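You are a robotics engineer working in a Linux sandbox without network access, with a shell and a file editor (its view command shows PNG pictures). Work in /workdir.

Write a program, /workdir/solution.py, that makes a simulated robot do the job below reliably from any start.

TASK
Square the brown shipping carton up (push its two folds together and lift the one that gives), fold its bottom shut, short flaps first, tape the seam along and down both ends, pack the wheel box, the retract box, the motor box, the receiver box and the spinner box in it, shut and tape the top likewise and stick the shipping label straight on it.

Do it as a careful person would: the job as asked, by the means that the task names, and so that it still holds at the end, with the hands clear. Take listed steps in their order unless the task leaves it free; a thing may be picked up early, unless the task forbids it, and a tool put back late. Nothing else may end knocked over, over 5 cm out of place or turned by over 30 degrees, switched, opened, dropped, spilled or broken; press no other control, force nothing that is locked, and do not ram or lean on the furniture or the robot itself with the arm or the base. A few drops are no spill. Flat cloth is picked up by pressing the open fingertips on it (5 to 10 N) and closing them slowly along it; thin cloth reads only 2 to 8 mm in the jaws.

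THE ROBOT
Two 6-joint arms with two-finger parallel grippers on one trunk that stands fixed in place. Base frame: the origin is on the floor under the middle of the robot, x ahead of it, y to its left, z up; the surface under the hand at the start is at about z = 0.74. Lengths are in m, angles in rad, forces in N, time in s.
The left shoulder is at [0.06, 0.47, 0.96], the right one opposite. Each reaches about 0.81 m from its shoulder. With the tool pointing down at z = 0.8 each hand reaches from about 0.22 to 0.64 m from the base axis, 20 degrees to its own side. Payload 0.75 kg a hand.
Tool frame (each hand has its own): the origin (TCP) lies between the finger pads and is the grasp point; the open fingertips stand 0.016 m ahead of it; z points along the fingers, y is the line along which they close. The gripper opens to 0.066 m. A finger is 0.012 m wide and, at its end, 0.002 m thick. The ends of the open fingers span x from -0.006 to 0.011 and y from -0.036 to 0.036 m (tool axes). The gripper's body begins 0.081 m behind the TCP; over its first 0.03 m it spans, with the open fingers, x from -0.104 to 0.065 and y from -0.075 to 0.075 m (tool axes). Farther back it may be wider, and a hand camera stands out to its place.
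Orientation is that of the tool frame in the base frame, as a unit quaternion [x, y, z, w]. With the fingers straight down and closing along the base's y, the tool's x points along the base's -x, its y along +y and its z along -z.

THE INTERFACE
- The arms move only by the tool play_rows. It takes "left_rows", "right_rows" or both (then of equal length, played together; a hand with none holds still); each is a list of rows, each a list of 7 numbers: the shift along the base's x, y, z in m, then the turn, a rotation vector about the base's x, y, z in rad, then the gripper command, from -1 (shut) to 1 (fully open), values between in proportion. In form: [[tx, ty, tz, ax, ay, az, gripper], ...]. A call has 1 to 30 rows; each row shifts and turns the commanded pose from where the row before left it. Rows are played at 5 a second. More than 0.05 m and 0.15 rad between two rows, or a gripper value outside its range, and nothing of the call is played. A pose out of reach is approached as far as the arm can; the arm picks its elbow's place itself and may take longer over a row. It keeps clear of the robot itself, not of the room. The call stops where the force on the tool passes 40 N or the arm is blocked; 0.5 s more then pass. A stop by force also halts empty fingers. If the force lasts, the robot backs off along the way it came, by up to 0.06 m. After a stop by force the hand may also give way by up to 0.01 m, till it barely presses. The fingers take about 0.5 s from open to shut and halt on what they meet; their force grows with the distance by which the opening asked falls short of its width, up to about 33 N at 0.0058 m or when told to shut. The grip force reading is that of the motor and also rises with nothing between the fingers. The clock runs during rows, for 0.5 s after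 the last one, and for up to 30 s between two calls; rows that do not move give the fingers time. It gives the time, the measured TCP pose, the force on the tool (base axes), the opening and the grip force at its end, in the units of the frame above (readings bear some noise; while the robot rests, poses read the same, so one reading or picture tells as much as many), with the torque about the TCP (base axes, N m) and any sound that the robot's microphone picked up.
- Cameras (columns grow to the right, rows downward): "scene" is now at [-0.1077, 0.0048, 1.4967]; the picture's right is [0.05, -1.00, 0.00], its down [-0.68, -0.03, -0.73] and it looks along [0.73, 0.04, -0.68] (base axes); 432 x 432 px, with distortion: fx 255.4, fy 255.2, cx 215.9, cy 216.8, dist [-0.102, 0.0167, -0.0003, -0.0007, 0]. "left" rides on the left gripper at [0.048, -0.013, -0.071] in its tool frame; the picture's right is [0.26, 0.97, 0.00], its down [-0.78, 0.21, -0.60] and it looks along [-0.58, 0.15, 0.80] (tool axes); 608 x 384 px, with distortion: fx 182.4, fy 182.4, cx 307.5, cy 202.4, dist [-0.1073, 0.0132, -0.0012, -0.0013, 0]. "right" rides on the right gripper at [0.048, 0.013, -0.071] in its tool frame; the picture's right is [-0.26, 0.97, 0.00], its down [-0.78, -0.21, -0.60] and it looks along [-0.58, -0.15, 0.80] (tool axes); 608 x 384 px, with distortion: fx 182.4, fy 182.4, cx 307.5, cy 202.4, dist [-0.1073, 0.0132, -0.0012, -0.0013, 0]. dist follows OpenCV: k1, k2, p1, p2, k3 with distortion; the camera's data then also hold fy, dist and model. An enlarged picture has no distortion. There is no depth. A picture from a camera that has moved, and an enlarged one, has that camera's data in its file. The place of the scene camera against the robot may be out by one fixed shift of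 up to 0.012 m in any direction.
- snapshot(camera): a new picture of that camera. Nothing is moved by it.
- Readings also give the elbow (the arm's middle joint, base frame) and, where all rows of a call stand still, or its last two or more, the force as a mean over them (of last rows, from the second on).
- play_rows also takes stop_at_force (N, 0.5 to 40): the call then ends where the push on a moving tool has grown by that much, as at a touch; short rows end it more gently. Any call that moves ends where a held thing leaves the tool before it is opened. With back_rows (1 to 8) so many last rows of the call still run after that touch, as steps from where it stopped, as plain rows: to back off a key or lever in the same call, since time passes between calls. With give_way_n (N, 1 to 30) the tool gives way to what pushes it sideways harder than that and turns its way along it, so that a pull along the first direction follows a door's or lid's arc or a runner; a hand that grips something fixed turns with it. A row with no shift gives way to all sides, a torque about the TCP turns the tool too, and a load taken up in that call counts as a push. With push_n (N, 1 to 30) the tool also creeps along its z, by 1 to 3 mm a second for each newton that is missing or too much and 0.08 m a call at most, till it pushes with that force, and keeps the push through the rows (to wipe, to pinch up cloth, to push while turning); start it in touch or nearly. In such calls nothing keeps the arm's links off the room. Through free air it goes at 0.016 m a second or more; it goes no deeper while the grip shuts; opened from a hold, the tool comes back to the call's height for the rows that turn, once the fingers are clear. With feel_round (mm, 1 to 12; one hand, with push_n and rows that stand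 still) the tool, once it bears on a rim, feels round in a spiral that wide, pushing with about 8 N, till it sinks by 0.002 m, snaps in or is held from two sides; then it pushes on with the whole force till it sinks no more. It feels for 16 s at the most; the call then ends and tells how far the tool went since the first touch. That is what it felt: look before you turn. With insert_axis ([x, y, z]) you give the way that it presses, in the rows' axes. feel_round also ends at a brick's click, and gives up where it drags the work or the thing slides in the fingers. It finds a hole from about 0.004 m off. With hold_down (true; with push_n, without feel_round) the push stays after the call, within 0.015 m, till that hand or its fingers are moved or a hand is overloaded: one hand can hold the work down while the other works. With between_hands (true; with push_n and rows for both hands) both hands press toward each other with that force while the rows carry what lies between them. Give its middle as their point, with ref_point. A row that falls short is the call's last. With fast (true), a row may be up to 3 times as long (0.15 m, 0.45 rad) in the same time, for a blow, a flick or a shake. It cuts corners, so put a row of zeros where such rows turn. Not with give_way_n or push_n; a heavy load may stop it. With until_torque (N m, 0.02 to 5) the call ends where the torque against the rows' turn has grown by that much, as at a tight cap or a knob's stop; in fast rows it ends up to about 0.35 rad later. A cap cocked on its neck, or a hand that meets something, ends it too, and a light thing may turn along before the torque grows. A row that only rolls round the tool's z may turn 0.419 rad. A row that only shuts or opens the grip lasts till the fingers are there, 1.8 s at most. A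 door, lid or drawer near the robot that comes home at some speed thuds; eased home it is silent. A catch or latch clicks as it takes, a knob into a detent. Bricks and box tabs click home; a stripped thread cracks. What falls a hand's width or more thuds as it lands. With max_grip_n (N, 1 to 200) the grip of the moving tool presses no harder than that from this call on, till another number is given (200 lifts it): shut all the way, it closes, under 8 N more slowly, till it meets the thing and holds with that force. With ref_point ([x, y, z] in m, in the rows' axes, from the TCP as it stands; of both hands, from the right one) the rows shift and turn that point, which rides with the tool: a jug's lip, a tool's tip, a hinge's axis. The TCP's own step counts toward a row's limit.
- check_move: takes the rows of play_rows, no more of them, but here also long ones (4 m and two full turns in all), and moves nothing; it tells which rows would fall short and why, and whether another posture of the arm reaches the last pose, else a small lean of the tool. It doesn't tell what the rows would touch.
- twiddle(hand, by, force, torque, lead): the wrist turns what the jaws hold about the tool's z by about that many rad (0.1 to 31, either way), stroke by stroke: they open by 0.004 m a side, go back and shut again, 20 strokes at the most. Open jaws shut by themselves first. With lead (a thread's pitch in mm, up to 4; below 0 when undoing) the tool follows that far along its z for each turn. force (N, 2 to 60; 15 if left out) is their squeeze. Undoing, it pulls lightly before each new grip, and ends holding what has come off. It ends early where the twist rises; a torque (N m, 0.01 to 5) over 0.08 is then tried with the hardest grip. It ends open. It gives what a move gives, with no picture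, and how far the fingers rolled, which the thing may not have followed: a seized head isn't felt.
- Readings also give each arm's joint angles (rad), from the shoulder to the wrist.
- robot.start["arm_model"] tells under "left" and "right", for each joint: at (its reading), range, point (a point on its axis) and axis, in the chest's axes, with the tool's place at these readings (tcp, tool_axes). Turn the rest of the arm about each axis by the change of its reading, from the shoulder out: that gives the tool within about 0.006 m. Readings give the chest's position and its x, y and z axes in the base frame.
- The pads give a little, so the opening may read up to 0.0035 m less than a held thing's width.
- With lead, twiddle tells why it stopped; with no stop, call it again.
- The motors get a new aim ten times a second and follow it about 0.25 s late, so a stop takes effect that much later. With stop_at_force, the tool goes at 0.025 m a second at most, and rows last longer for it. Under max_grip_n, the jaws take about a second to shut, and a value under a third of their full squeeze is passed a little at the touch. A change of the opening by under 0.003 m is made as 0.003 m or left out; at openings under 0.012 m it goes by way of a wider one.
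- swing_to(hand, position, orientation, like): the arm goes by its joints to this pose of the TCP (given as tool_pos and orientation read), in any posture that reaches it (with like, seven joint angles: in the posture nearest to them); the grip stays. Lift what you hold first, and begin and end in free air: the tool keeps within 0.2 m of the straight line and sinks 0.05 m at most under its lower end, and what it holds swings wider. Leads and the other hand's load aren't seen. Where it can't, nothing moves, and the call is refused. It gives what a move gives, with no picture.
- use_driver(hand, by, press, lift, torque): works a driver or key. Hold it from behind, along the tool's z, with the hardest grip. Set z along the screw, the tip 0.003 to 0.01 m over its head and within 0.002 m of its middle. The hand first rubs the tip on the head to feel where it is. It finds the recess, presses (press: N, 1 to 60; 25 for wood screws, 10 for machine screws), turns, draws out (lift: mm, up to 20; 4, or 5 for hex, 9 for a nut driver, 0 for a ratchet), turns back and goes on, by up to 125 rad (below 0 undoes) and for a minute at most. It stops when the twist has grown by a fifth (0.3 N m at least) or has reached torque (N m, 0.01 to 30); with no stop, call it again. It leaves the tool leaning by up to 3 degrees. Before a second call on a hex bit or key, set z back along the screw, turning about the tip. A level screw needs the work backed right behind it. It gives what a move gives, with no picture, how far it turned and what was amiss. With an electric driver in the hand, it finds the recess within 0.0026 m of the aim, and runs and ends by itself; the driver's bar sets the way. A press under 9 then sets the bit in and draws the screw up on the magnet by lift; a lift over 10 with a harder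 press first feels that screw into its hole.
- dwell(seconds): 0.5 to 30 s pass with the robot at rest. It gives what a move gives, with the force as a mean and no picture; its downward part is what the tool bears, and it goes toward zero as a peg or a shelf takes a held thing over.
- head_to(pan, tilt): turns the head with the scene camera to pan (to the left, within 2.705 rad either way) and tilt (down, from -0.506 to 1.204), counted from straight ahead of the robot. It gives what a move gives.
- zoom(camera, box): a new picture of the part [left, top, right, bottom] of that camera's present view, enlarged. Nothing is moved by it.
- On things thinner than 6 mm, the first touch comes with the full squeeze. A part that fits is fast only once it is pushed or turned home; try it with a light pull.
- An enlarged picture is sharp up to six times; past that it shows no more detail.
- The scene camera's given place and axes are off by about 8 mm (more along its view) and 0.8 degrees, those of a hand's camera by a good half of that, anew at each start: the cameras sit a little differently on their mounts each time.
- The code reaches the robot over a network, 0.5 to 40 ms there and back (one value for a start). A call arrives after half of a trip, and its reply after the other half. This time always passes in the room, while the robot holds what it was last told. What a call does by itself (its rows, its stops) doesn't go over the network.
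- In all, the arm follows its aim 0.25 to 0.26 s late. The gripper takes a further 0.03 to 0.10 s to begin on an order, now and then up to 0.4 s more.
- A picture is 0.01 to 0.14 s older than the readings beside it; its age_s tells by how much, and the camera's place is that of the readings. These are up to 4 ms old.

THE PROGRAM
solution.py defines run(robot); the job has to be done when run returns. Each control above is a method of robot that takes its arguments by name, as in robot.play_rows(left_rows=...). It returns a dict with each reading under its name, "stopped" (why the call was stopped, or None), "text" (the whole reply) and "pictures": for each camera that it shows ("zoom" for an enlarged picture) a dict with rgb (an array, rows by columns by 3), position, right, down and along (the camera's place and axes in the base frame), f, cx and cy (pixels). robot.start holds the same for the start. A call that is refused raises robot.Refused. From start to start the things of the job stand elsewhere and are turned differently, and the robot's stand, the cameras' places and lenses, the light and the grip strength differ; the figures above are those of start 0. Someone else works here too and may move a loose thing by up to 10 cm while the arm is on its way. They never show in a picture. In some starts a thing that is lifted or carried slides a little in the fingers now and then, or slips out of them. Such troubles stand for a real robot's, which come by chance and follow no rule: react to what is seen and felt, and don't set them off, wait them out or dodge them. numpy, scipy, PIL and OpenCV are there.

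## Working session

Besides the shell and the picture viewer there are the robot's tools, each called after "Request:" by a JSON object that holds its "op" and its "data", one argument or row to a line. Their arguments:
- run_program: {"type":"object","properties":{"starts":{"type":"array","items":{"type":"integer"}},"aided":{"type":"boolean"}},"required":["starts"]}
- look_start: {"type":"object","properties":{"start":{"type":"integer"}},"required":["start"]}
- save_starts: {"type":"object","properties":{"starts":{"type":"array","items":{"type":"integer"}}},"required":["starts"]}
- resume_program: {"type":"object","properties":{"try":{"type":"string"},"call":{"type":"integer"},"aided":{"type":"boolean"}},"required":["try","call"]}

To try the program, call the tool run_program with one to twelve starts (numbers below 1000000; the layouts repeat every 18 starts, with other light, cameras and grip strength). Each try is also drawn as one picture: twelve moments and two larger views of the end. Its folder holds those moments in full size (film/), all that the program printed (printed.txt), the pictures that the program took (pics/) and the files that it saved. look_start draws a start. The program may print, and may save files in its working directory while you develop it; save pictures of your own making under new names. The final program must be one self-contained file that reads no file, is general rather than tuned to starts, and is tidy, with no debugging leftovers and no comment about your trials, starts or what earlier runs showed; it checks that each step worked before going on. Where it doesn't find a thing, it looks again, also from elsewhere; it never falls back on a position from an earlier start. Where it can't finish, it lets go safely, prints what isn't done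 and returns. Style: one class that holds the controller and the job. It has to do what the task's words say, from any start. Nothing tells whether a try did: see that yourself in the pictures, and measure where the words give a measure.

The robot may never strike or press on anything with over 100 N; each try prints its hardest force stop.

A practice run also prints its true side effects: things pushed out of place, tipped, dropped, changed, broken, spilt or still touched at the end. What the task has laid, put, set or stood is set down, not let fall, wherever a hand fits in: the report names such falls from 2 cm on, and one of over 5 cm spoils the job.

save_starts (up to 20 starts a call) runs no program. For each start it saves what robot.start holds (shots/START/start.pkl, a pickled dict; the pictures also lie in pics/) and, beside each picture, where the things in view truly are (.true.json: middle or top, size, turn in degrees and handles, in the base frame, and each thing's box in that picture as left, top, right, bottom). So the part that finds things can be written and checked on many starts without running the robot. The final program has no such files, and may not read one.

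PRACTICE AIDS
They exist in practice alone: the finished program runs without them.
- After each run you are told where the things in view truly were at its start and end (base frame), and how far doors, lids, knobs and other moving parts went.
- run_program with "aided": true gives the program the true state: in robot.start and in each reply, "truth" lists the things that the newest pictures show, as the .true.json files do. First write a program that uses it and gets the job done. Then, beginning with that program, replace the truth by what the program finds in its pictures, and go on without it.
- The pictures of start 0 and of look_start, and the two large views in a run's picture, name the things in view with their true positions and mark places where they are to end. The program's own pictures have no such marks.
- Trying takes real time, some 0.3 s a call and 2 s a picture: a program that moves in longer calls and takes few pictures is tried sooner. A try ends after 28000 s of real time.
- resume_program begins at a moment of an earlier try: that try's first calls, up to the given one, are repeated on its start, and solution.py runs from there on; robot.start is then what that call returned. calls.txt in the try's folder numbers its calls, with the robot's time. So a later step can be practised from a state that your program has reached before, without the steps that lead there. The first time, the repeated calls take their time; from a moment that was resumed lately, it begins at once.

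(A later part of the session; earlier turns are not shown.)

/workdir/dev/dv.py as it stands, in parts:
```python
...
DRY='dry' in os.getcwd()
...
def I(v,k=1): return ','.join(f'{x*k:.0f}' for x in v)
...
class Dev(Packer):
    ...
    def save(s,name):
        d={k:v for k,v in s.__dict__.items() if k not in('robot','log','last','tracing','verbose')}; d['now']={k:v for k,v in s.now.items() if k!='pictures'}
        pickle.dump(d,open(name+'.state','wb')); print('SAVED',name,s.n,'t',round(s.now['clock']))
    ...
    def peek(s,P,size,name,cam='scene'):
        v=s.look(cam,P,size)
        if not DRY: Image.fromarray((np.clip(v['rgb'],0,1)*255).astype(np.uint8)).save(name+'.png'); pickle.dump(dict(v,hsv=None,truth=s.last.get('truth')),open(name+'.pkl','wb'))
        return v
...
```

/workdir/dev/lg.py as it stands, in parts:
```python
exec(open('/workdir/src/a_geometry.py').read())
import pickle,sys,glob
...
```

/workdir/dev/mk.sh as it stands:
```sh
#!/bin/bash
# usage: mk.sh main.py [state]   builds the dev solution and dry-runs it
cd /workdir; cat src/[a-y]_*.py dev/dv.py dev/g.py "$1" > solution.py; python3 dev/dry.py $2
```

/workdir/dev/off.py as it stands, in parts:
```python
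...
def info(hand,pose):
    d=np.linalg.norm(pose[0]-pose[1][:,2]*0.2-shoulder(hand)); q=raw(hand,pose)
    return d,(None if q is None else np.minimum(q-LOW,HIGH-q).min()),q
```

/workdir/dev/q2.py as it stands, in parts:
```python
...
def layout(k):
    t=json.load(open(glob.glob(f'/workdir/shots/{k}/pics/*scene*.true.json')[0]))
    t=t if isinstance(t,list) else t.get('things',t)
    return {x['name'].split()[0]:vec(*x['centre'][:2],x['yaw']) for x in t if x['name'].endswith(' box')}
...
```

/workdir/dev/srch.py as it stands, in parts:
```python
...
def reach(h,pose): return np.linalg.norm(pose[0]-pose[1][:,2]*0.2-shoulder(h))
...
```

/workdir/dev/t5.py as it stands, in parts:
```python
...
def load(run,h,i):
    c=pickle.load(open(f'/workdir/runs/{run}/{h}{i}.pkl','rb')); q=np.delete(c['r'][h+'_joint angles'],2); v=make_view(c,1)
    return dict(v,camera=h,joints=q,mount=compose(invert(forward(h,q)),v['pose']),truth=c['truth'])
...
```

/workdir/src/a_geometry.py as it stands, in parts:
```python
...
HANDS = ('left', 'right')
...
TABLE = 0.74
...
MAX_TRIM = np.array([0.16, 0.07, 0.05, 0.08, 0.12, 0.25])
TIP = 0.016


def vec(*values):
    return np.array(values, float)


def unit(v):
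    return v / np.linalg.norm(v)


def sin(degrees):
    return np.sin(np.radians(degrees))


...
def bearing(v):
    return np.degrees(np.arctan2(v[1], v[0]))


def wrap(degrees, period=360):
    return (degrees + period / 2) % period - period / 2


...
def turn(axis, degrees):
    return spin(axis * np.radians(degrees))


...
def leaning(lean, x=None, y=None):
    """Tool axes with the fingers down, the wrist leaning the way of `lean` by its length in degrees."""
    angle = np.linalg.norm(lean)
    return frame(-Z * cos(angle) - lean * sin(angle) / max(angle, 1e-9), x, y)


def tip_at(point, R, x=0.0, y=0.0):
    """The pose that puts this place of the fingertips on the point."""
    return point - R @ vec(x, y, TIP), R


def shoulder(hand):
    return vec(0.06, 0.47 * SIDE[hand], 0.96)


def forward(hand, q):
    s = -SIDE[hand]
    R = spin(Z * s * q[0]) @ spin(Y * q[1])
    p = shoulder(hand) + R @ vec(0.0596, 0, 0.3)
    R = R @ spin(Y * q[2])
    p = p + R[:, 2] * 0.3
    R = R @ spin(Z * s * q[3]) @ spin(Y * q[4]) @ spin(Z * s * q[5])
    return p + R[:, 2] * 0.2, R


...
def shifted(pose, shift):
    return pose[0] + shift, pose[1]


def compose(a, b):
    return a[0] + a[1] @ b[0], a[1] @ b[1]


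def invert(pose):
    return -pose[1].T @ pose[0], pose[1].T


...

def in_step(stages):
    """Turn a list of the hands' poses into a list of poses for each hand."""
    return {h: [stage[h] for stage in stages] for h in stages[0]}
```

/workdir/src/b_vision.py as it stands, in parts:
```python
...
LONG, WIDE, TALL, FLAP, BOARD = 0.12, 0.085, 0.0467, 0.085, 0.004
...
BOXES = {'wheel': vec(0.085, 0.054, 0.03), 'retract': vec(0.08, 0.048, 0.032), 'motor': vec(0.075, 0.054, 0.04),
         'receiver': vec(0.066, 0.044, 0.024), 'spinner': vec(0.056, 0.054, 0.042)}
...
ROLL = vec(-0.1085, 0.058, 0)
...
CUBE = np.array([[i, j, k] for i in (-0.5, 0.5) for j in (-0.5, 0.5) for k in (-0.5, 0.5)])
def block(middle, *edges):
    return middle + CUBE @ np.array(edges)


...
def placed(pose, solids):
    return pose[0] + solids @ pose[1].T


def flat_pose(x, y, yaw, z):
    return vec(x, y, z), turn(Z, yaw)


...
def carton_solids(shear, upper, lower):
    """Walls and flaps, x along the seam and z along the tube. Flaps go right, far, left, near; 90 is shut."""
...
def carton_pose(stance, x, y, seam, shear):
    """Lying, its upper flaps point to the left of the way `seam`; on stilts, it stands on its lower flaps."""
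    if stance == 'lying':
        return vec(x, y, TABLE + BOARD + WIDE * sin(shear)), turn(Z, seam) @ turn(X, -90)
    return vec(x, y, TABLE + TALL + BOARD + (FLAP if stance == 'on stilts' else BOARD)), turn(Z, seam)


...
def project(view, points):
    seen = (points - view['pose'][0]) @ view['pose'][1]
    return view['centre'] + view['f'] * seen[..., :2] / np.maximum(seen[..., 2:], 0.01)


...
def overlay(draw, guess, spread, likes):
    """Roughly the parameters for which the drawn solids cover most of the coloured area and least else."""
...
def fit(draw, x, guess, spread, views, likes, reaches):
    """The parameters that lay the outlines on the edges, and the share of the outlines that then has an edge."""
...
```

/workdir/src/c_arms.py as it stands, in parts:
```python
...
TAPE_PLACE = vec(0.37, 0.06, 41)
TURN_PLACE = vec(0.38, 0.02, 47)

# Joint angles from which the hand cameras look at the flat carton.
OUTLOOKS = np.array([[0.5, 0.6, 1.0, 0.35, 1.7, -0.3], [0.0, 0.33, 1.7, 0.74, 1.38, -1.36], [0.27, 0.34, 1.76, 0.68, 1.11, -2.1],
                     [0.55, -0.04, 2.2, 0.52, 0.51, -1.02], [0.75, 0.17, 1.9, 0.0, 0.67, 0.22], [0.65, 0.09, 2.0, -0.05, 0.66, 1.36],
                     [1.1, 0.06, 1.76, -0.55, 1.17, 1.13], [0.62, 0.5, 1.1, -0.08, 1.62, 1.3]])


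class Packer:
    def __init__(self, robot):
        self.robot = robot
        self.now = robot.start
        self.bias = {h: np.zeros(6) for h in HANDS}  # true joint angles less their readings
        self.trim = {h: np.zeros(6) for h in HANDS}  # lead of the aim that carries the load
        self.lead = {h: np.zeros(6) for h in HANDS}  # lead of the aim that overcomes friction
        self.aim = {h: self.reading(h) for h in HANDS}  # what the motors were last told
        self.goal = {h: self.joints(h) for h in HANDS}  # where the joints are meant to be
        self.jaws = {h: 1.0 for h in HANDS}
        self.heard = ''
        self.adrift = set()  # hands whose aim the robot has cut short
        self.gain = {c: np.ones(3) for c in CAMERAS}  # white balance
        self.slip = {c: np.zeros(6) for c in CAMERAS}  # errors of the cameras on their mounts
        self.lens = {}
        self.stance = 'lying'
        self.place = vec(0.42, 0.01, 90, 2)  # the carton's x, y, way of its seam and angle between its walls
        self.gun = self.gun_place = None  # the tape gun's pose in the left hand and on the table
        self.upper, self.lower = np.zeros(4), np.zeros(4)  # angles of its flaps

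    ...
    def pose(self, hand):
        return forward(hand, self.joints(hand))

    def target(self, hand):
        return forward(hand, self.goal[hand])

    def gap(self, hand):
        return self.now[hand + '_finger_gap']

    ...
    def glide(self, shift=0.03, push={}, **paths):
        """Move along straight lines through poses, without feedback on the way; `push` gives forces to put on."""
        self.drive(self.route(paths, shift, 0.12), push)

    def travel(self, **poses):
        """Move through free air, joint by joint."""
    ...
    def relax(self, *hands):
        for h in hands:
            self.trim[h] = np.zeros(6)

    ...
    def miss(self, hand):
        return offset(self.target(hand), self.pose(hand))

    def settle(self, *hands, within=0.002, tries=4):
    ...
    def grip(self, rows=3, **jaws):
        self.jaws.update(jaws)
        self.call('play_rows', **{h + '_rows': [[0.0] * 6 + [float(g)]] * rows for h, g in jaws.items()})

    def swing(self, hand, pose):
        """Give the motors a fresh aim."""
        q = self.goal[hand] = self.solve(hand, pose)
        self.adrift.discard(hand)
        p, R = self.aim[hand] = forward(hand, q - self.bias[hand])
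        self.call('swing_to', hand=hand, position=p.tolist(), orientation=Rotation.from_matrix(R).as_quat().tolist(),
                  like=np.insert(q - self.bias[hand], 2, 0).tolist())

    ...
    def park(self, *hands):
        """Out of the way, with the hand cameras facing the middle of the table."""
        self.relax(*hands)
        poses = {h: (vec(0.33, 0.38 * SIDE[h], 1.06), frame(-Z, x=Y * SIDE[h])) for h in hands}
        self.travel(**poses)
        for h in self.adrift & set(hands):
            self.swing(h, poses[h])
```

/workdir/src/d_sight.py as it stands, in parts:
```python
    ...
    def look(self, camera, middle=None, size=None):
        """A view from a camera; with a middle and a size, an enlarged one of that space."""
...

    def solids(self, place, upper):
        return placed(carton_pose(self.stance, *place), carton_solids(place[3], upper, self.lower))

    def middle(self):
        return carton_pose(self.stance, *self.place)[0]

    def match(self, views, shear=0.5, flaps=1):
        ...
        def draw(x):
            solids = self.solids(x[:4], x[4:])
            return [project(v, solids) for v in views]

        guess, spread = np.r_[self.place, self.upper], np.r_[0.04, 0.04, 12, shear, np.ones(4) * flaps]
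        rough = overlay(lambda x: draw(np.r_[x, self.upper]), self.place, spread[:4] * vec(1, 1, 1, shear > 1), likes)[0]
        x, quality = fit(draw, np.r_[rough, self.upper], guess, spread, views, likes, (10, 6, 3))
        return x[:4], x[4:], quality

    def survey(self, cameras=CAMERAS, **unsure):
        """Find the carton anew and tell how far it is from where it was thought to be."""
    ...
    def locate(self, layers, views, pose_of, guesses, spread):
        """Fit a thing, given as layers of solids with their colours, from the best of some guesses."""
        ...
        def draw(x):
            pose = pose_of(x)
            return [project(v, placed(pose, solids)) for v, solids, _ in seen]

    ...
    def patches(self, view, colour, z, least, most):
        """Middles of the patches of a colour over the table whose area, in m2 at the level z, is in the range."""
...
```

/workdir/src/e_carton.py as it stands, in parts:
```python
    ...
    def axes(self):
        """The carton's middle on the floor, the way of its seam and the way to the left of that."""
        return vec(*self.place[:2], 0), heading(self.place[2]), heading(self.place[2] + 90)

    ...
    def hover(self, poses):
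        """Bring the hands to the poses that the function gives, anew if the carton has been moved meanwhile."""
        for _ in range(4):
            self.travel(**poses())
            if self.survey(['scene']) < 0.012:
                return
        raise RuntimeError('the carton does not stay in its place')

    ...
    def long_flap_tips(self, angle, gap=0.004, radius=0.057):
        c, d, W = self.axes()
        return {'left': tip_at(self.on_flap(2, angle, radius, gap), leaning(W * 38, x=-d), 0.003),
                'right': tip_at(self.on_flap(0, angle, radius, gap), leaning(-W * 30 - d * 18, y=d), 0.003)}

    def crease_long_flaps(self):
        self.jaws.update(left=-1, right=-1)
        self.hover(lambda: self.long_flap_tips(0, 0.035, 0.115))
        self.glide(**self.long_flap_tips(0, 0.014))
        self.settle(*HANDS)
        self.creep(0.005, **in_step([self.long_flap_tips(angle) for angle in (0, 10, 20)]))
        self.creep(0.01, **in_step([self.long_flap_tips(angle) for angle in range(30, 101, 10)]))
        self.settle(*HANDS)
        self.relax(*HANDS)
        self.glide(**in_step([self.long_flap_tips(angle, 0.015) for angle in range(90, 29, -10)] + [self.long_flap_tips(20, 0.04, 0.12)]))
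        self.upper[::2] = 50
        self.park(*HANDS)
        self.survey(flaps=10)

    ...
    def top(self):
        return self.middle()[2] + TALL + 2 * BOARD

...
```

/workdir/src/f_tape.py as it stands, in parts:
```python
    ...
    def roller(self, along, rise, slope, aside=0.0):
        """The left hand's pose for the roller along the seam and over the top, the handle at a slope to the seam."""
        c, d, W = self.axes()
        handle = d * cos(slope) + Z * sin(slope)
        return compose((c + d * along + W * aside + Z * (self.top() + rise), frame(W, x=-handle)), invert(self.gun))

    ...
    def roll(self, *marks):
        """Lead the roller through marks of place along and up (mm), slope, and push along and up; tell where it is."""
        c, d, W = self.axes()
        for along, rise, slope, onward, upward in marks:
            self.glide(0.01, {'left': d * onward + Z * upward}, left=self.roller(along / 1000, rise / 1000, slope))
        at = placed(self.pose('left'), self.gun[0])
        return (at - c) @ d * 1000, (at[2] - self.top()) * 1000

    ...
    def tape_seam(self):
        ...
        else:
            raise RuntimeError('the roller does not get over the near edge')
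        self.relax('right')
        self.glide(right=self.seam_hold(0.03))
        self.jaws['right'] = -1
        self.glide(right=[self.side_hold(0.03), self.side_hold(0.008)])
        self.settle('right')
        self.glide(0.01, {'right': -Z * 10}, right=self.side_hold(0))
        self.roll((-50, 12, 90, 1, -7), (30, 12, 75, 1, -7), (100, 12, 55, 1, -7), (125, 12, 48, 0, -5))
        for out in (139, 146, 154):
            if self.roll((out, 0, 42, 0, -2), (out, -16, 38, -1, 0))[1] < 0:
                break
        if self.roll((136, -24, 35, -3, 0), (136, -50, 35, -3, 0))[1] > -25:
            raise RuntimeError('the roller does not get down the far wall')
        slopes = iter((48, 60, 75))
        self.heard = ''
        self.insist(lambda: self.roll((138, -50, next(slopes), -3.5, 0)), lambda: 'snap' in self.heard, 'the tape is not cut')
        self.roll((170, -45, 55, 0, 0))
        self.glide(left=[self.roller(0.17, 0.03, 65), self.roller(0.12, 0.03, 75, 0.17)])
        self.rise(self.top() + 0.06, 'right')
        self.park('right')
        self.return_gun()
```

```bash
cd /workdir; for f in dev/g.py dev/m1.py dev/m5.py dev/m6.py dev/q2.py dev/off.py dev/last.sh dev/mont.py dev/dry.py; do echo "## $f"; cat $f; done; ls runs/058_start5 | head -30; tail -3 runs/058_start5/calls.txt
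```

```text
## dev/g.py
def truegun(s,snap=True):
    """Gun frame from the truth."""
    if snap: s.look('scene')
    t=s.T.get('red tape gun'); G=compose(s.pose('left'),s.gun)
    if DRY or not t or t['n']<s.n-1: return G
    def res(v):
        R=spin(v)@G[1]; hx=np.hypot(*R[:2,0])
        return np.r_[(R@vec(-0.094,-0.017,0)-vec(*t['handles'][0])+t['centre'])/0.0004,(np.degrees(np.arccos(R[2,2]))-t['tilt'])/0.3,wrap(bearing(R[:,0])-t['yaw'])/0.3*min(1,hx*2)]
    R=spin(least_squares(res,np.zeros(3)).x)@G[1]; return vec(*t['centre'])+R@vec(0.1415,-0.0505,0),R
def gunline(s,tag='',snap=False):
    G=truegun(s,snap); c,d,W=s.axes(); p=G[0]-c; h=-G[1][:,0]; e=G[0]-compose(s.pose('left'),s.gun)[0]
    print(f"[{s.n}] {tag} | s {p@d*1e3:.0f} w {p@W*1e3:.0f} z {(p[2]-s.top())*1e3:.0f} phi {np.degrees(np.arctan2(h[2],h@d)):.0f} tau {-np.degrees(np.arcsin(G[1][2,2])):.1f} yaw {np.degrees(np.arcsin(G[1][:,2]@d)):.1f} err {I([e@d,e@W,e[2]],1e3)} g {s.gap('left')*1e3:.0f}")
if DRY:
    Dev.find_gun=lambda s,c:(vec(0.595,0.28,0.769),np.eye(3)); _g=Dev.gap; Dev.gap=lambda s,h:0.022 if s.jaws[h]<-0.9 else _g(s,h)
def runno(): return 0 if DRY else int(os.getcwd().split('/')[-1][:3])
## dev/m1.py
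def main(robot,S):
    s=Dev(robot); S.append(s)
    s.calibrate(); s.square_up(); s.save('square')
    s.fold_short_flaps(); s.save('short')
    s.insist(lambda:s.carry(TAPE_PLACE),lambda:s.near(*TAPE_PLACE,0.015),'carry'); s.save('carried')
    s.crease_long_flaps(); s.save('long')
    s.peek(vec(0.45,0.33,0.77),0.4,'gun0'); s.peek(vec(0.45,0.33,0.77),0.4,'gun1','left')
    s.hold_long_flaps(); s.save('held')
    s.v['lay']=s.take_gun(); s.thing('red tape gun'); print(compose(s.v['lay'],s.gun)[0]+compose(s.v['lay'],s.gun)[1]@vec(-0.1415,0.0505,0),bearing(compose(s.v['lay'],s.gun)[1][:,0]))
    s.rise(1.0,'left'); s.travel(left=s.roller(-0.1,0.0,85,0.19)); s.settle('left'); gunline(s,'up',True); s.save('up')
    s.feel_gun(['left']); gunline(s,'left',True); s.feel_gun(['scene','left']); gunline(s,'both',True); s.peek(compose(s.pose('left'),s.gun)[0]+Z*0.1,0.4,'gun2'); s.peek(None,None,'gun3','left')
## dev/m5.py
def main(robot,S):
    s=Dev(robot,'052_start5/parked'); S.append(s)
    s.turn_over(); s.save('turned'); s.carry(TAPE_PLACE); s.save('carried'); s.peek(s.middle(),0.4,'a2')
    s.peek(vec(0.45,-0.28,0.76),0.6,'a3'); s.peek(vec(0.45,-0.28,0.76),0.6,'a4','right')
## dev/m6.py
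def main(robot,S):
    s=Dev(robot,'058_start5/carried'); S.append(s)
    def where():
        s.look('scene'); t=s.T.get('receiver box',{'centre':[0.636,-0.187,0.752],'yaw':0,'tilt':0}); return vec(*t['centre']),t['yaw'],t['tilt']
    p=where()[0]; o=shoulder('right')*vec(1,1,0); u=unit(p*vec(1,1,0)-o); s.jaws['right']=-1
    def tip(r,dz=0):
        lean=np.degrees(np.arcsin((r-0.55)/0.216)); return tip_at(o+u*r+Z*(0.764+dz),leaning(-u*lean,x=-u),0.009)
    r0=np.linalg.norm(p*vec(1,1,0)-o)
    s.travel(right=tip(r0,0.06)); s.glide(0.015,right=tip(r0,0.008)); s.settle('right'); s.glide(0.01,{'right':-Z*4},right=tip(r0))
    last=r0
    for r in (0.66,0.68,0.70,0.72,0.73,0.71,0.69,0.66,0.64):
        s.glide(0.008,{'right':-Z*4+u*2*np.sign(r-last)},right=tip(r)); last=r; q,y,tl=where()
        print(r,'lean',round(np.degrees(np.arcsin((r-0.55)/0.216))),'hand',round((placed(s.pose('right'),vec(0.009,0,TIP))-o)@u,3),'box',round((q-o)@u,3),y,tl,I(s.now['right_contact_force']))
## dev/q2.py
exec(open('/workdir/dev/off.py').read())
import json
def layout(k):
    t=json.load(open(glob.glob(f'/workdir/shots/{k}/pics/*scene*.true.json')[0]))
    t=t if isinstance(t,list) else t.get('things',t)
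    return {x['name'].split()[0]:vec(*x['centre'][:2],x['yaw']) for x in t if x['name'].endswith(' box')}
if __name__=='__main__':
  for k in range(18):
    o=f'{k}'
    for n,b in layout(k).items():
        rad=vec(*b[:2],0)-shoulder('right')*vec(1,1,0); r=np.linalg.norm(rad)
        def best(p,off):
            ds=[]
            for y in ((0,180) if n!='spinner' else (0,90,180,270)):
                u=heading(b[2]+y); w=vec(*b[:2],0.74+BOXES[n][2]-0.008)+u*off+0.2*(u*sin(p)+Z*cos(p)); ds.append(np.linalg.norm(w-shoulder('right')))
            return min(ds)
        if best(22,0.008)>0.575: o+=f' | {n[:3]} r{r:.2f} a{abs(wrap(b[2]-bearing(rad),180 if n!="spinner" else 90)):.0f} d {best(22,0.008):.3f} {best(35,0.02):.3f} {best(48,0.025):.3f}'
    print(o)
## dev/off.py
# offline helpers
import glob,sys,pickle
exec(''.join(open(f).read() for f in sorted(glob.glob('/workdir/src/[a-y]_*.py'))))
sys.path.insert(0,'/workdir/dev'); import base
from scipy.spatial import cKDTree
np.set_printoptions(precision=3,suppress=True,linewidth=200)
def new(stance='on stilts',place=(0.37,0.06,41,90),pitch=45):
    s=Packer.__new__(Packer); s.stance=stance; s.place=vec(*place); s.upper=np.full(4,90.); s.lower=np.zeros(4)
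    s.gun=invert(tip_at(vec(-0.19,0.0335,-0.016),frame(X*cos(pitch)-Z*sin(pitch),x=X))); return s
def raw(hand,pose):
    global LOW,HIGH
    l,h=LOW,HIGH; LOW,HIGH=l-9,h+9
    q=inverse(hand,pose); LOW,HIGH=l,h; return q
def info(hand,pose):
    d=np.linalg.norm(pose[0]-pose[1][:,2]*0.2-shoulder(hand)); q=raw(hand,pose)
    return d,(None if q is None else np.minimum(q-LOW,HIGH-q).min()),q
## dev/last.sh
#!/bin/bash
# usage: last.sh [cols width pics...]  prints all tries of the last call
n=$(ls /workdir/runs | tail -1 | cut -d_ -f1)
for d in $(ls -d /workdir/runs/${n}_* | sort -V); do echo "== $d"; grep -v '^ *$' $d/printed.txt | cut -c1-200; done
true
## dev/mont.py
import os
if os.path.exists("/workdir/view/a.png"): os.remove("/workdir/view/a.png")
import sys,glob
from PIL import Image, ImageDraw
import numpy as np
# usage: mont.py cols width files...
cols=int(sys.argv[1]); w=int(sys.argv[2]); fs=sys.argv[3:]
ims=[]
for f in fs:
    m=Image.open(f).convert('RGB'); a=np.asarray(m)/255.; m=Image.fromarray((a**0.7*255).astype('uint8'))
    m=m.resize((w,int(m.height*w/m.width)),Image.LANCZOS); ImageDraw.Draw(m).text((3,3),f.split('/')[-1][:-4],fill=(255,255,0)); ims.append(m)
rows=[ims[i:i+cols] for i in range(0,len(ims),cols)]
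H=sum(max(m.height for m in r) for r in rows)
W=Image.new('RGB',(w*min(cols,len(ims)),H)); y=0
for r in rows:
    for i,m in enumerate(r): W.paste(m,(i*w,y))
    y+=max(m.height for m in r)
W.save('/workdir/view/a.png')
## dev/dry.py
# kinematic dry run of solution.py: ideal tracking, static truth
import sys,runpy,pickle,numpy as np,os
sys.path.insert(0,'/workdir/dev'); import base
from scipy.spatial.transform import Rotation as Rot
from scipy.spatial import cKDTree
os.makedirs('/tmp/dry_start5',exist_ok=True); os.chdir('/tmp/dry_start5')
G=runpy.run_path('/workdir/solution.py'); ik,fk,margin=base.ik,base.fk,base.margin
class Mock:
    Refused=RuntimeError
    def __init__(m,path):
        st=pickle.load(open('/workdir/shots/5/start.pkl','rb')); m.pics=st['pictures']; m.r={k:v for k,v in st.items()}; d={}
        if path: d=pickle.load(open('/workdir/runs/'+path+'.state','rb')); m.r.update(d.get('r',d.get('now')))
        globals()['d0']=d; m.start=dict(m.r); m.n=d.get('n',0); m.worst=(9,0)
        m.aim=d.get('aim') or {h:(np.array(m.r[h+'_tool_pos']),Rot.from_quat(m.r[h+'_orientation']).as_matrix()) for h in('left','right')}
    def rep(m,**k): m.n+=1; return dict(m.r,text='',stopped=None,**k)
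    def put(m,h,p,R,near=None):
        m.aim[h]=p,R
        q=np.delete(m.r[h+'_joint angles'],2) if near is None else near; c=ik(h,p,R)
        if not c: P('DRY unreachable',m.n,h,p); return
        q2=min(c,key=lambda x:np.abs(x-q).sum())
        if margin(q2)<0.03 or (near is None and np.abs(q2-q).max()>0.7): P('DRY',m.n,h,'q',q.round(2),q2.round(2))
        m.r[h+'_joint angles']=list(np.insert(q2,2,0)); m.r[h+'_tool_pos']=list(p); m.r[h+'_orientation']=list(Rot.from_matrix(R).as_quat())
    def check(m):
        Q={h:base.armpts(h,np.delete(m.r[h+'_joint angles'],2)+(d0.get('bias') or {h:0})[h],m.r[h+'_finger_gap']) for h in('left','right')}
        d=cKDTree(Q['left']).query(Q['right'])[0].min()
        if d<0.025 and (m.worst[0]>d+0.005 or m.worst[1]<m.n-3): P('DRY near',m.n,round(d,3)); m.worst=(d,m.n)
    def play_rows(m,**k):
        for i in range(30):
            for h,r in [(h,k[h+'_rows'][i]) for h in('left','right') if len(k.get(h+'_rows',[]))>i]:
                if np.linalg.norm(r[:3])>0.05 or np.linalg.norm(r[3:6])>0.15: P('DRY long row',m.n,h,np.round(r,3))
                m.put(h,m.aim[h][0]+r[:3],Rot.from_rotvec(r[3:6]).as_matrix()@m.aim[h][1])
                m.r[h+'_finger_gap']=max(0.004,(r[6]+1)*0.033)
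                m.check()
        return m.rep()
    def swing_to(m,hand,position,orientation,like): m.put(hand,np.array(position),Rot.from_quat(orientation).as_matrix(),np.delete(like,2)); return m.rep()
    def snapshot(m,camera): return dict(m.rep(),pictures={camera:m.pics[camera]})
    def zoom(m,camera,box): return dict(m.rep(),pictures={'zoom':m.pics[camera]})
    def __getattr__(m,n): return lambda **k:m.rep()
import builtins; P=builtins.print
builtins.print=lambda *a,**k: P(*a,**k) if a and str(a[0]).startswith('DRY') else None
m=Mock(sys.argv[1] if len(sys.argv)>1 else None); G['main'].__globals__['learn_off']=True
G['Packer'].learn_load=lambda s,h:None
G['run'](m); P('dry ok',m.n)
a2.pkl
a2.png
a3.pkl
a3.png
a4.pkl
a4.png
calls.txt
carried.state
film
film.png
fit001.jpg
fit002.jpg
fit003.jpg
fit004.jpg
log2.pkl
pics
printed.txt
solution.py
turned.state
302 347.6 s zoom
303 347.7 s zoom
304 347.8 s zoom
```

View /workdir/start0/pics/000_scene.png

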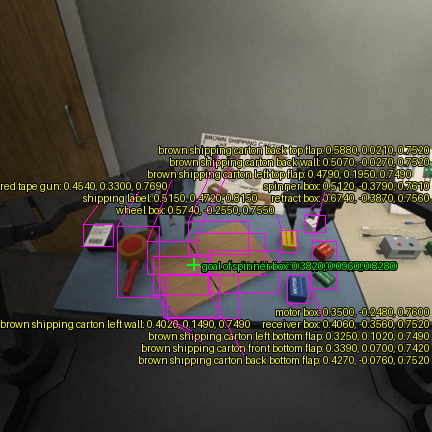

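```bash
cd /workdir; python3 dev/mont.py 3 500 runs/058_start5/a2.png runs/058_start5/a3.png runs/058_start5/a4.png; python3 - <<'E'
import json,glob
t=json.load(open(glob.glob('/workdir/shots/5/pics/*scene*.true.json')[0]))
t=t if isinstance(t,list) else t.get('things',t)
for x in t:
    if 'box' in x['name'] or 'label' in x['name'] or 'goal' in x['name']: print({k:v for k,v in x.items() if k not in('box','pixels')})
E
python3 - <<'E'
exec(open('/workdir/dev/q2.py').read().split("if __name__")[0])
for k in range(18): print(k,' | '.join(f"{n[:3]} {b[0]:.2f} {b[1]:.2f} {b[2]:.0f}" for n,b in sorted(layout(k).items())))
E
```

```text
{'name': 'wheel box', 'centre': [0.549, -0.226, 0.755], 'size': [0.085, 0.054, 0.03], 'yaw': 5.0, 'tilt': 0, 'foot_top_z': [0.74, 0.77]}
{'name': 'retract box', 'centre': [0.455, -0.412, 0.756], 'size': [0.08, 0.048, 0.032], 'yaw': -5.0, 'tilt': 0, 'foot_top_z': [0.74, 0.772]}
{'name': 'motor box', 'centre': [0.296, -0.28, 0.76], 'size': [0.075, 0.054, 0.04], 'yaw': 18.0, 'tilt': 0, 'foot_top_z': [0.74, 0.78]}
{'name': 'receiver box', 'centre': [0.636, -0.187, 0.752], 'size': [0.066, 0.044, 0.024], 'yaw': 76.0, 'tilt': 0, 'foot_top_z': [0.74, 0.764]}
{'name': 'spinner box', 'centre': [0.356, -0.363, 0.761], 'size': [0.056, 0.054, 0.042], 'yaw': -173.0, 'tilt': 0, 'foot_top_z': [0.74, 0.782]}
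{'name': 'shipping label', 'centre': [0.52, 0.465, 0.815], 'size': [0.076, 0.114, 0.0], 'yaw': -90.0, 'tilt': 0, 'foot_top_z': [0.814, 0.816]}
{'name': 'label feeder', 'centre': [0.546, 0.465, 0.777], 'size': [0.12, 0.118, 0.075], 'yaw': -90.0, 'tilt': 0, 'foot_top_z': [0.74, 0.815]}
0 mot 0.35 -0.25 -6 | rec 0.41 -0.36 38 | ret 0.67 -0.39 120 | spi 0.51 -0.38 -54 | whe 0.57 -0.26 174
1 mot 0.32 -0.29 160 | rec 0.42 -0.27 126 | ret 0.53 -0.25 24 | spi 0.48 -0.39 -28 | whe 0.37 -0.40 -113
2 mot 0.41 -0.41 -150 | rec 0.57 -0.35 -37 | ret 0.33 -0.29 108 | spi 0.45 -0.29 -167 | whe 0.67 -0.09 -4
3 mot 0.45 -0.26 44 | rec 0.65 -0.15 -111 | ret 0.56 -0.34 -180 | spi 0.66 -0.26 -126 | whe 0.44 -0.37 79
4 mot 0.36 -0.27 -16 | rec 0.67 -0.25 104 | ret 0.56 -0.35 84 | spi 0.66 -0.13 -149 | whe 0.37 -0.39 -169
5 mot 0.30 -0.28 18 | rec 0.64 -0.19 76 | ret 0.46 -0.41 -5 | spi 0.36 -0.36 -173 | whe 0.55 -0.23 5
6 mot 0.46 -0.24 -91 | rec 0.51 -0.36 18 | ret 0.62 -0.39 65 | spi 0.34 -0.33 68 | whe 0.59 -0.24 -129
7 mot 0.35 -0.37 -75 | rec 0.39 -0.25 -58 | ret 0.49 -0.27 -21 | spi 0.46 -0.36 -88 | whe 0.61 -0.23 37
8 mot 0.30 -0.27 -97 | rec 0.30 -0.39 87 | ret 0.61 -0.30 174 | spi 0.41 -0.42 113 | whe 0.39 -0.33 15
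9 mot 0.30 -0.37 -104 | rec 0.49 -0.29 13 | ret 0.67 -0.12 -48 | spi 0.39 -0.28 -124 | whe 0.63 -0.28 -55
10 mot 0.33 -0.24 173 | rec 0.34 -0.40 -19 | ret 0.59 -0.28 11 | spi 0.66 -0.09 -34 | whe 0.46 -0.24 -152
11 mot 0.34 -0.27 -19 | rec 0.70 -0.14 -152 | ret 0.52 -0.28 130 | spi 0.68 -0.25 161 | whe 0.59 -0.39 -79
12 mot 0.50 -0.33 -81 | rec 0.39 -0.30 -64 | ret 0.23 -0.35 2 | spi 0.54 -0.42 -114 | whe 0.39 -0.46 -27
13 mot 0.33 -0.28 -90 | rec 0.57 -0.32 123 | ret 0.38 -0.40 126 | spi 0.44 -0.28 74 | whe 0.69 -0.27 -71
14 mot 0.29 -0.25 60 | rec 0.67 -0.12 -156 | ret 0.45 -0.23 6 | spi 0.57 -0.25 3 | whe 0.69 -0.33 -75
15 mot 0.49 -0.47 5 | rec 0.47 -0.36 10 | ret 0.66 -0.10 -97 | spi 0.64 -0.22 136 | whe 0.60 -0.45 115
16 mot 0.32 -0.29 -142 | rec 0.25 -0.42 96 | ret 0.44 -0.32 -31 | spi 0.33 -0.39 13 | whe 0.56 -0.39 -118
17 mot 0.29 -0.35 -139 | rec 0.66 -0.16 -22 | ret 0.64 -0.42 -150 | spi 0.68 -0.29 34 | whe 0.51 -0.45 -90
```

View /workdir/view/a.png

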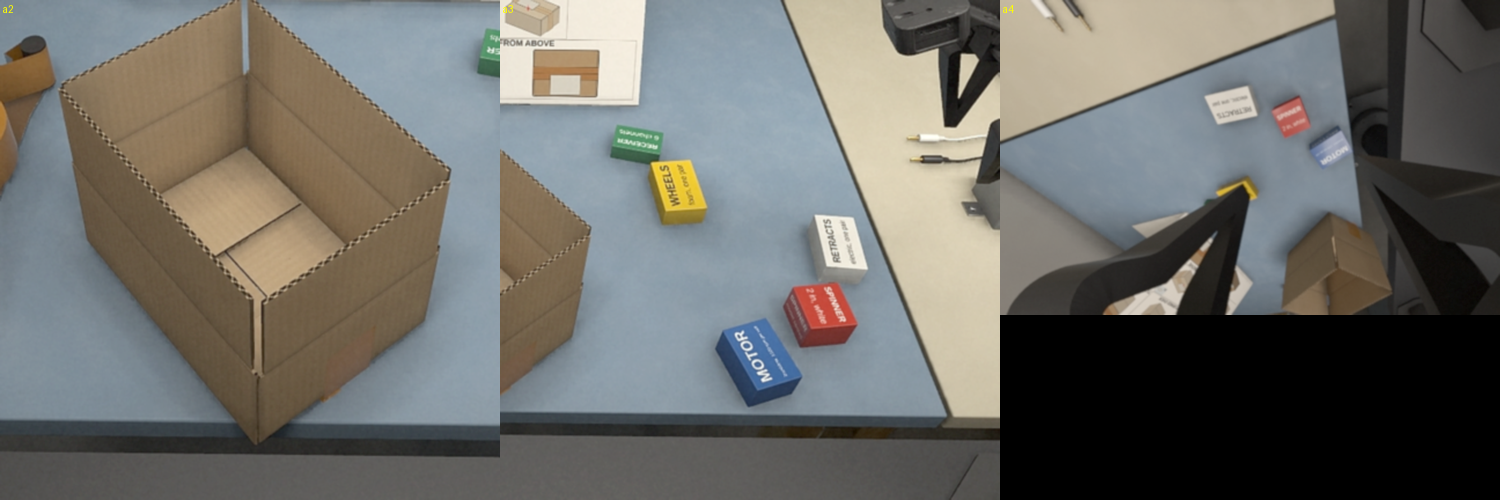

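```bash
cd /workdir; python3 - <<'E'
import re
s=open('src/f_tape.py').read()
old=s[s.index("        self.roll((-50, 12, 90"):s.index("        slopes = iter")]
new='''        self.roll((-50, 12, 90, 1, -7), (30, 12, 75, 1, -7), (100, 12, 55, 1, -7), (125, 12, 48, 0, -5))
        for out in (142, 148, 155):
            if self.roll((out, 2, 42, 1, -2), (out, -18, 34, 0, 0))[1] < 0:
                break
        if self.roll((136, -20, 30, -3, 0), (136, -30, 29, -3, 0), (136, -40, 29, -3, 0), (136, -50, 29, -3, 0))[1] > -25:
            raise RuntimeError('the roller does not get down the far wall')
'''
open('src/f_tape.py','w').write(s.replace(old,new))
E
cat > /tmp/r.py <<'E'
exec(open('/workdir/dev/off.py').read())
for place in ((0.37,0.06,41),(0.36,0.05,41),(0.35,0.05,42),(0.35,0.04,44),(0.34,0.04,44),(0.36,0.04,46),(0.36,0.03,50)):
    o=str(place)
    for st in ('on stilts','upright'):
        s=new(st,place+(90,),42); o+=' | '+st[:2]
        for m in ((-0.15,-0.046,122),(-0.136,0,120),(0.136,-0.02,30),(0.136,-0.05,29)):
            d,mg,q=info('left',s.roller(*m)); o+=f' {d:.3f}'
    c,d,W=s.axes(); o+=' | pack'
    for sx,p,z in ((0.055,30,0.775),(0.055,30,0.835),(0.02,30,0.965),(-0.02,15,0.78),(-0.01,22,0.975)):
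        dd,mg,q=info('right',(c+d*sx+Z*z,leaning(-d*p,x=-d))); o+=f' {dd:.3f}'
    print(o, 'near corner x',round((c-d*0.124+W*0.089)[0],3), 'roll x', round(placed(compose(s.roller(-0.15,-0.046,122),s.gun),ROLL)[0],3))
E
python3 /tmp/r.py; grep -n "def armpts" -A14 dev/base.py | cut -c1-220
```

```text
(0.37, 0.06, 41) | on 0.590 0.596 0.567 0.561 | up 0.568 0.565 0.551 0.550 | pack 0.572 0.574 0.568 0.547 0.571 near corner x 0.218 roll x 0.176
(0.36, 0.05, 41) | on 0.601 0.605 0.559 0.552 | up 0.578 0.575 0.542 0.541 | pack 0.558 0.560 0.555 0.533 0.558 near corner x 0.208 roll x 0.166
(0.35, 0.05, 42) | on 0.607 0.611 0.542 0.536 | up 0.585 0.582 0.525 0.524 | pack 0.553 0.555 0.550 0.528 0.553 near corner x 0.198 roll x 0.159
(0.35, 0.04, 44) | on 0.628 0.630 0.530 0.523 | up 0.606 0.602 0.512 0.511 | pack 0.544 0.546 0.541 0.518 0.544 near corner x 0.199 roll x 0.165
(0.34, 0.04, 44) | on 0.629 0.631 0.520 0.513 | up 0.607 0.603 0.502 0.501 | pack 0.539 0.541 0.536 0.514 0.540 near corner x 0.189 roll x 0.155
(0.36, 0.04, 46) | on 0.638 0.640 0.526 0.519 | up 0.617 0.612 0.508 0.506 | pack 0.548 0.550 0.544 0.522 0.548 near corner x 0.21 roll x 0.182
(0.36, 0.03, 50) | on 0.669 0.670 0.499 0.491 | up 0.649 0.643 0.480 0.478 | pack 0.539 0.541 0.535 0.513 0.538 near corner x 0.212 roll x 0.195
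239:def armpts(h,q,gap=0.0):
240-    p,R,el,w=fk(h,q); F=np.vstack([boxpts((-0.006-k*0.2,0.011+k*0.2),(sg*gap/2-0.003-k*0.3*(sg<0),sg*gap/2+0.003+k*0.3*(sg>0)),(0.016-k,0.0161-k)) for sg in(-1,1) for k in np.arange(0,0.1,0.015)])
241-    u=unit(el-w); a=unit(np.cross(u,Z)); b=np.cross(u,a)
242-    C=np.array([w+u*t+0.03*(a*np.cos(f)+b*np.sin(f)) for t in np.arange(0,0.31,0.02) for f in np.arange(8)*np.pi/4])
243-    return np.vstack([p+np.vstack([GRIP,F])@R.T,C])
```

```bash
cd /workdir; python3 - <<'E'
s=open('src/d_sight.py').read()
s=s.replace('''    def solids(self, place, upper):
        return placed(carton_pose(self.stance, *place), carton_solids(place[3], upper, self.lower))
''','''    def solids(self, place, upper, rocked=0.0):
        rock = Z * TALL - turn(X, rocked) @ Z * TALL, turn(X, rocked)
        return placed(compose(carton_pose(self.stance, *place), rock), carton_solids(place[3], upper, self.lower))
''')
s=s.replace('''            solids = self.solids(x[:4], x[4:])
            return [project(v, solids) for v in views]

        guess, spread = np.r_[self.place, self.upper], np.r_[0.04, 0.04, 12, shear, np.ones(4) * flaps]
        rough = overlay(lambda x: draw(np.r_[x, self.upper]), self.place, spread[:4] * vec(1, 1, 1, shear > 1), likes)[0]
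        x, quality = fit(draw, np.r_[rough, self.upper], guess, spread, views, likes, (10, 6, 3))
        return x[:4], x[4:], quality
''','''            solids = self.solids(x[:4], x[4:8], x[8])
            return [project(v, solids) for v in views]

        guess = np.r_[self.place, self.upper, 0]
        spread = np.r_[0.04, 0.04, 12, shear, np.ones(4) * flaps, 2 if self.stance == 'upright' and len(views) > 1 else 0.01]
        rough = overlay(lambda x: draw(np.r_[x, guess[4:]]), self.place, spread[:4] * vec(1, 1, 1, shear > 1), likes)[0]
        x, quality = fit(draw, np.r_[rough, guess[4:]], guess, spread, views, likes, (10, 6, 3))
        return x[:4], x[4:8], quality
''')
open('src/d_sight.py','w').write(s)
s=open('src/c_arms.py').read()
s=s.replace('''TURN_PLACE = vec(0.38, 0.02, 47)
''','''TURN_PLACE = vec(0.38, 0.02, 47)

# Two stacks that leave the near short flap room to swing. For each box: the box under it, how far behind
# its middle it is held, and its middle along the seam with the hand's lean, as it sinks and as it is let go.
STOWAGE = {'wheel': (None, 0.016, (0.04, 28), (0.072, 30)), 'retract': ('wheel', 0.016, (0.04, 28), (0.072, 30)),
           'motor': (None, 0.0, (-0.022, 15), (-0.008, 18)), 'receiver': ('retract', 0.012, (0.04, 28), (0.072, 31)),
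           'spinner': ('motor', 0.0, (-0.012, 18), (-0.002, 18))}
''')
s=s.replace('''        self.upper, self.lower =''','''        self.packed = {}  # the level of the top of each box in the carton
        self.upper, self.lower =''')
open('src/c_arms.py','w').write(s)
s=open('src/e_carton.py').read()
s=s.replace('''    def crease_long_flaps(self):''','''    def flare_long_flaps(self):
        """Bend the long flaps outward to make room for the hand."""
        def tips(angle, gap=-0.005, radius=0.068):
            return self.long_flap_tips(angle, gap, radius)

        self.jaws.update(left=-1, right=-1)
        self.hover(lambda: tips(-25, -0.03, 0.13))
        self.glide(**tips(0, -0.022, 0.1))
        self.settle(*HANDS, within=0.003)
        self.glide(0.015, **in_step([tips(0, -0.018)] + [tips(-angle) for angle in range(0, 51, 10)]))
        self.glide(**in_step([tips(-25, -0.02), tips(-25, -0.03, 0.13)]))
        self.upper[::2] = -15
        self.park(*HANDS)
        self.survey(flaps=8)

    def crease_long_flaps(self):''')
open('src/e_carton.py','w').write(s)
E
cat > src/g_pack.py <<'E'

    # The boxes

    def fit_box(self, name, views, guesses, spread):
        size = BOXES[name]
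        x, quality = self.locate([(block(np.zeros(3), *np.diag(size))[None], [name])], views,
                                 lambda x: flat_pose(*x, TABLE + size[2] / 2), guesses, spread)
        return x, quality

    def find_box(self, name):
        """Place and turn of a box on the table, looking from more and more sides."""
        level = TABLE + BOXES[name][2] / 2
        for camera, outlook in [('scene', None), ('right', None)] + [('right', q) for q in OUTLOOKS[[4, 0, 1]]]:
            if outlook is not None:
                self.travel(right=shifted(forward('right', outlook), Z * 0.0))
            found = [(None, 0)]
            for x, y in self.patches(self.look(camera), name, level, 0.001, 0.014):
                if np.linalg.norm(vec(x, y, level) - shoulder('right')) < 0.85:
                    guesses = [vec(x, y, yaw) for yaw in range(0, 180, 30)]
                    found.append(self.fit_box(name, [self.look(camera, vec(x, y, level), 0.2)], guesses, vec(0.015, 0.015, 12)))
            place, quality = max(found, key=lambda pair: pair[1])
            if quality > 0.55:
                return place
        raise RuntimeError(f'the {name} box is not found')

    def box_grasp(self, name, place):
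        """The box's pose, x towards the shoulder, and the hand's pose on it; None if it is out of reach."""
        size, behind = BOXES[name], STOWAGE[name][1]
        period = 90 if size[0] < 0.058 else 180
        home = bearing(shoulder('right') - vec(*place[:2], 0))
        box = flat_pose(*place[:2], home + wrap(place[2] - home, period), TABLE + size[2] / 2)
        for lean in range(STOWAGE[name][3][1] - 4, 29):
            hand = compose(box, (vec(behind, 0, max(0.024, size[2] - 0.012) - size[2] / 2), leaning(X * lean, x=X)))
            if stretch('right', hand) < REACH:
                return box, hand
        return None

    def draw_box(self, name, place):
        """Draw a box that is out of reach nearer, with the fingertips on the near part of its top."""
        box = flat_pose(*place, TABLE + BOXES[name][2])
        way = unit((shoulder('right') - box[0]) * vec(1, 1, 0))
        spot = placed(box, np.clip(way @ box[1] * 0.1, -1, 1) * 0 + np.sign(way @ box[1]) * np.maximum(BOXES[name] / 2 - 0.018, 0))
        lean = np.degrees(np.arcsin(np.clip((np.linalg.norm((shoulder('right') - spot)[:2]) - 0.575) / 0.216, 0.1, sin(36))))

        def tip(shift):
            return tip_at(spot + shift, leaning(way * lean, x=way), 0.009)

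        self.jaws['right'] = -1
        self.travel(right=tip(Z * 0.07))
        self.glide(0.015, right=tip(Z * 0.008))
        self.settle('right', within=0.003, tries=2)
        self.glide(0.01, {'right': -Z * 4}, right=tip(Z * 0))
        self.glide(0.008, {'right': way * 2 - Z * 4}, right=tip(way * 0.07))
        self.rise(0.9, 'right')
        self.park('right')

    def take_box(self, name):
        """Pick a box up; returns its pose in the hand."""
        for _ in range(7):
            place = self.find_box(name)
            if not self.box_grasp(name, place):
                self.draw_box(name, place)
                continue
            self.jaws['right'] = 1
            hand = self.box_grasp(name, place)[1]
            self.travel(right=shifted(hand, Z * 0.12))
            for rise in (0.06, 0.036):
                self.glide(right=shifted(hand, Z * rise))
                self.settle('right', within=0.0015)
                seen, quality = self.fit_box(name, [self.look('right')], [place], vec(0.01, 0.01, 6))
                if quality < 0.5 or np.linalg.norm((seen - place)[:2]) > 0.02 or not self.box_grasp(name, seen):
                    break
                place, (box, hand) = seen, self.box_grasp(name, seen)
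            else:
                self.glide(0.01, right=shifted(hand, Z * 0.032))
                self.settle('right', within=0.0012)
                self.glide(0.01, right=hand)
                self.settle('right', within=0.003, tries=2)
                if np.linalg.norm(self.miss('right')[:3]) < 0.007:
                    self.grip(4, right=-1)
                    if -0.006 < self.gap('right') - BOXES[name][1] < 0.004:
                        held = compose(invert(self.pose('right')), box)
                        self.rise(0.9, 'right')
                        return held[0] * vec(1, 0, 1), compose(invert(hand), box)[1]
                    self.grip(right=1)
            self.rise(0.9, 'right')
            self.park('right')
        raise RuntimeError(f'the {name} box cannot be taken')

    def feel_box(self, name, held):
        """How the box sits in the fingers, as the hand camera sees it."""
        def pose_of(x):
            return compose((vec(x[0], 0, x[1]), turn(Y, x[2])), held)

        hand = self.pose('right')
        x, quality = self.locate([(block(np.zeros(3), *np.diag(BOXES[name]))[None], [name])], [self.look('right')],
                                 lambda x: compose(hand, pose_of(x)), [np.zeros(3)], vec(0.005, 0.003, 5))
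        return pose_of(x) if quality > 0.5 else held

    def stow_box(self, name, held):
        """Lower the held box into the carton, slide it to its place and let go."""
        def hand(along, lean, level):
            c, d, W = self.axes()
            R = leaning(-d * lean, x=-d)
            corners = placed((np.zeros(3), R @ held[1]), CUBE * BOXES[name])
            return c + d * along + Z * (level - corners[:, 2].min()) - R @ held[0], R

        under, _, sinking, set_down = STOWAGE[name]
        level = self.packed.get(under, TABLE + 2 * BOARD + 0.001)
        rim = self.middle()[2] + TALL + BOARD + FLAP
        self.glide(right=(self.target('right')[0] * vec(0.9, 1, 0) + vec(0.006, 0, rim + 0.06), self.target('right')[1]))
        self.hover(lambda: {'right': hand(0.0, 28, rim + 0.025)})
        self.settle('right', within=0.003)
        held = self.feel_box(name, held)
        self.glide(right=[hand(0.0, 28, rim), hand(*sinking, rim - 0.075)])
        self.settle('right')
        self.glide(0.015, right=hand(*sinking, level + 0.02))
        self.settle('right')
        self.glide(0.008, right=[hand(*sinking, level + 0.005), hand(*set_down, level + 0.004), hand(*set_down, level - 0.003)])
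        if self.miss('right')[2] > 0.018:
            raise RuntimeError(f'the {name} box does not go into the carton')
        self.grip(right=1)
        self.relax('right')
        self.packed[name] = level + BOXES[name][2]
        self.glide(right=[hand(*set_down, level + 0.03), hand(*sinking, max(level + 0.04, rim - 0.075)), hand(0.0, 28, rim + 0.025)])
        self.park('right')
E
python3 - <<'E'
s=open('/workdir/src/a_geometry.py').read()
s=s.replace('''def forward(hand, q):''','''def stretch(hand, pose):
    """The wrist's distance from the shoulder."""
    return np.linalg.norm(placed(pose, -Z * 0.2) - shoulder(hand))


def forward(hand, q):''').replace("TIP = 0.016\n","TIP = 0.016\nREACH = 0.58\n").replace("\n\n\n\n\ndef in_step","\n\n\ndef in_step")
open('/workdir/src/a_geometry.py','w').write(s)
E
cat > dev/p1.py <<'E'
def boxline(s,name,tag='',snap=True):
    if snap: s.look('scene')
    t=s.T.get(name+' box')
    if not t: return
    c,d,W=s.axes(); p=vec(*t['centre'])
    print(f"[{s.n}] {tag} {name} {I(p,1e3)} yaw {t['yaw']} tilt {t['tilt']} | s,w {I([(p-c)@d,(p-c)@W],1e3)} age {s.n-t['n']} g {s.gap('right')*1e3:.0f} hand {I(s.pose('right')[0],1e3)} e {I(s.miss('right')[:3],1e3)} T {I(s.trim['right'],1e3)}")
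_fb=Dev.fit_box
def fb(s,name,views,g,sp):
    x,q=_fb(s,name,views,g,sp); t=s.T.get(name+' box')
    if t: print(f"   f{_K[0]} {name} {views[0]['camera']} q{q:.2f} err {I(x[:2]-t['centre'][:2],1e3)} {wrap(x[2]-t['yaw'],90):.0f}")
    return x,q
Dev.fit_box=fb
if DRY:
    exec(open('/workdir/dev/q2.py').read().split('\n',1)[1].split("if __name")[0].replace('import json','import json,glob')); L=layout(5); L['receiver'][0]=0.5
    Dev.find_box=lambda s,n:L[n]; Dev.gap=lambda s,h:0.05
E
cat dev/p1.py - > dev/m7.py <<'E'
def main(robot,S):
    s=Dev(robot,'058_start5/carried'); S.append(s); s.packed={}
    s.survey(flaps=3); s.flare_long_flaps(); s.save('flared')
    for name in ('wheel','retract','motor'):
        held=s.take_box(name); boxline(s,name,'taken'); s.save('got_'+name)
        s.stow_box(name,held); boxline(s,name,'stowed'); s.save(name); s.peek(s.middle(),0.35,'in_'+name)
E
dev/mk.sh dev/m7.py 058_start5/carried
```

```text
DRY Traceback (most recent call last):
  File "/workdir/solution.py", line 1294, in run
    try: main(robot,S)
         ~~~~^^^^^^^^^
  File "/workdir/solution.py", line 1332, in main
    held=s.take_box(name); boxline(s,name,'taken'); s.save('got_'+name)
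  File "/workdir/solution.py", line 1181, in take_box
    raise RuntimeError(f'the {name} box cannot be taken')
RuntimeError: the wheel box cannot be taken

dry ok 478
```

```bash
cd /workdir; sed -i 's/Dev.gap=lambda s,h:0.05/Dev.gap=lambda s,h:0.05 if s.jaws[h]<0 else 0.066; BOXES={k:np.r_[v[0],0.05,v[2]] for k,v in BOXES.items()}/' dev/p1.py dev/m7.py; dev/mk.sh dev/m7.py 058_start5/carried; python3 - <<'E'
exec(open('/workdir/dev/q2.py').read().split("if __name__")[0])
s=new()
n=0
for k in range(18):
    print(k,[nm for nm,b in layout(k).items() if not s.box_grasp(nm,b)],end=' ')
E
```

```text
DRY Traceback (most recent call last):
  File "/workdir/solution.py", line 1294, in run
    try: main(robot,S)
         ~~~~^^^^^^^^^
  File "/workdir/solution.py", line 1332, in main
    held=s.take_box(name); boxline(s,name,'taken'); s.save('got_'+name)
  File "/workdir/solution.py", line 1181, in take_box
    raise RuntimeError(f'the {name} box cannot be taken')
RuntimeError: the wheel box cannot be taken

dry ok 478
0 ['retract'] 1 [] 2 ['wheel'] 3 ['receiver'] 4 ['receiver', 'spinner'] 5 [] 6 [] 7 [] 8 [] 9 ['retract'] 10 ['spinner'] 11 ['receiver', 'spinner'] 12 [] 13 ['wheel'] 14 ['wheel', 'receiver'] 15 ['retract'] 16 [] 17 ['receiver'] 
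```

```bash
cd /workdir; echo "if DRY: FRICTION=FRICTION*0" >> dev/g.py; dev/mk.sh dev/m7.py 058_start5/carried
```

```text
dry ok 379
```

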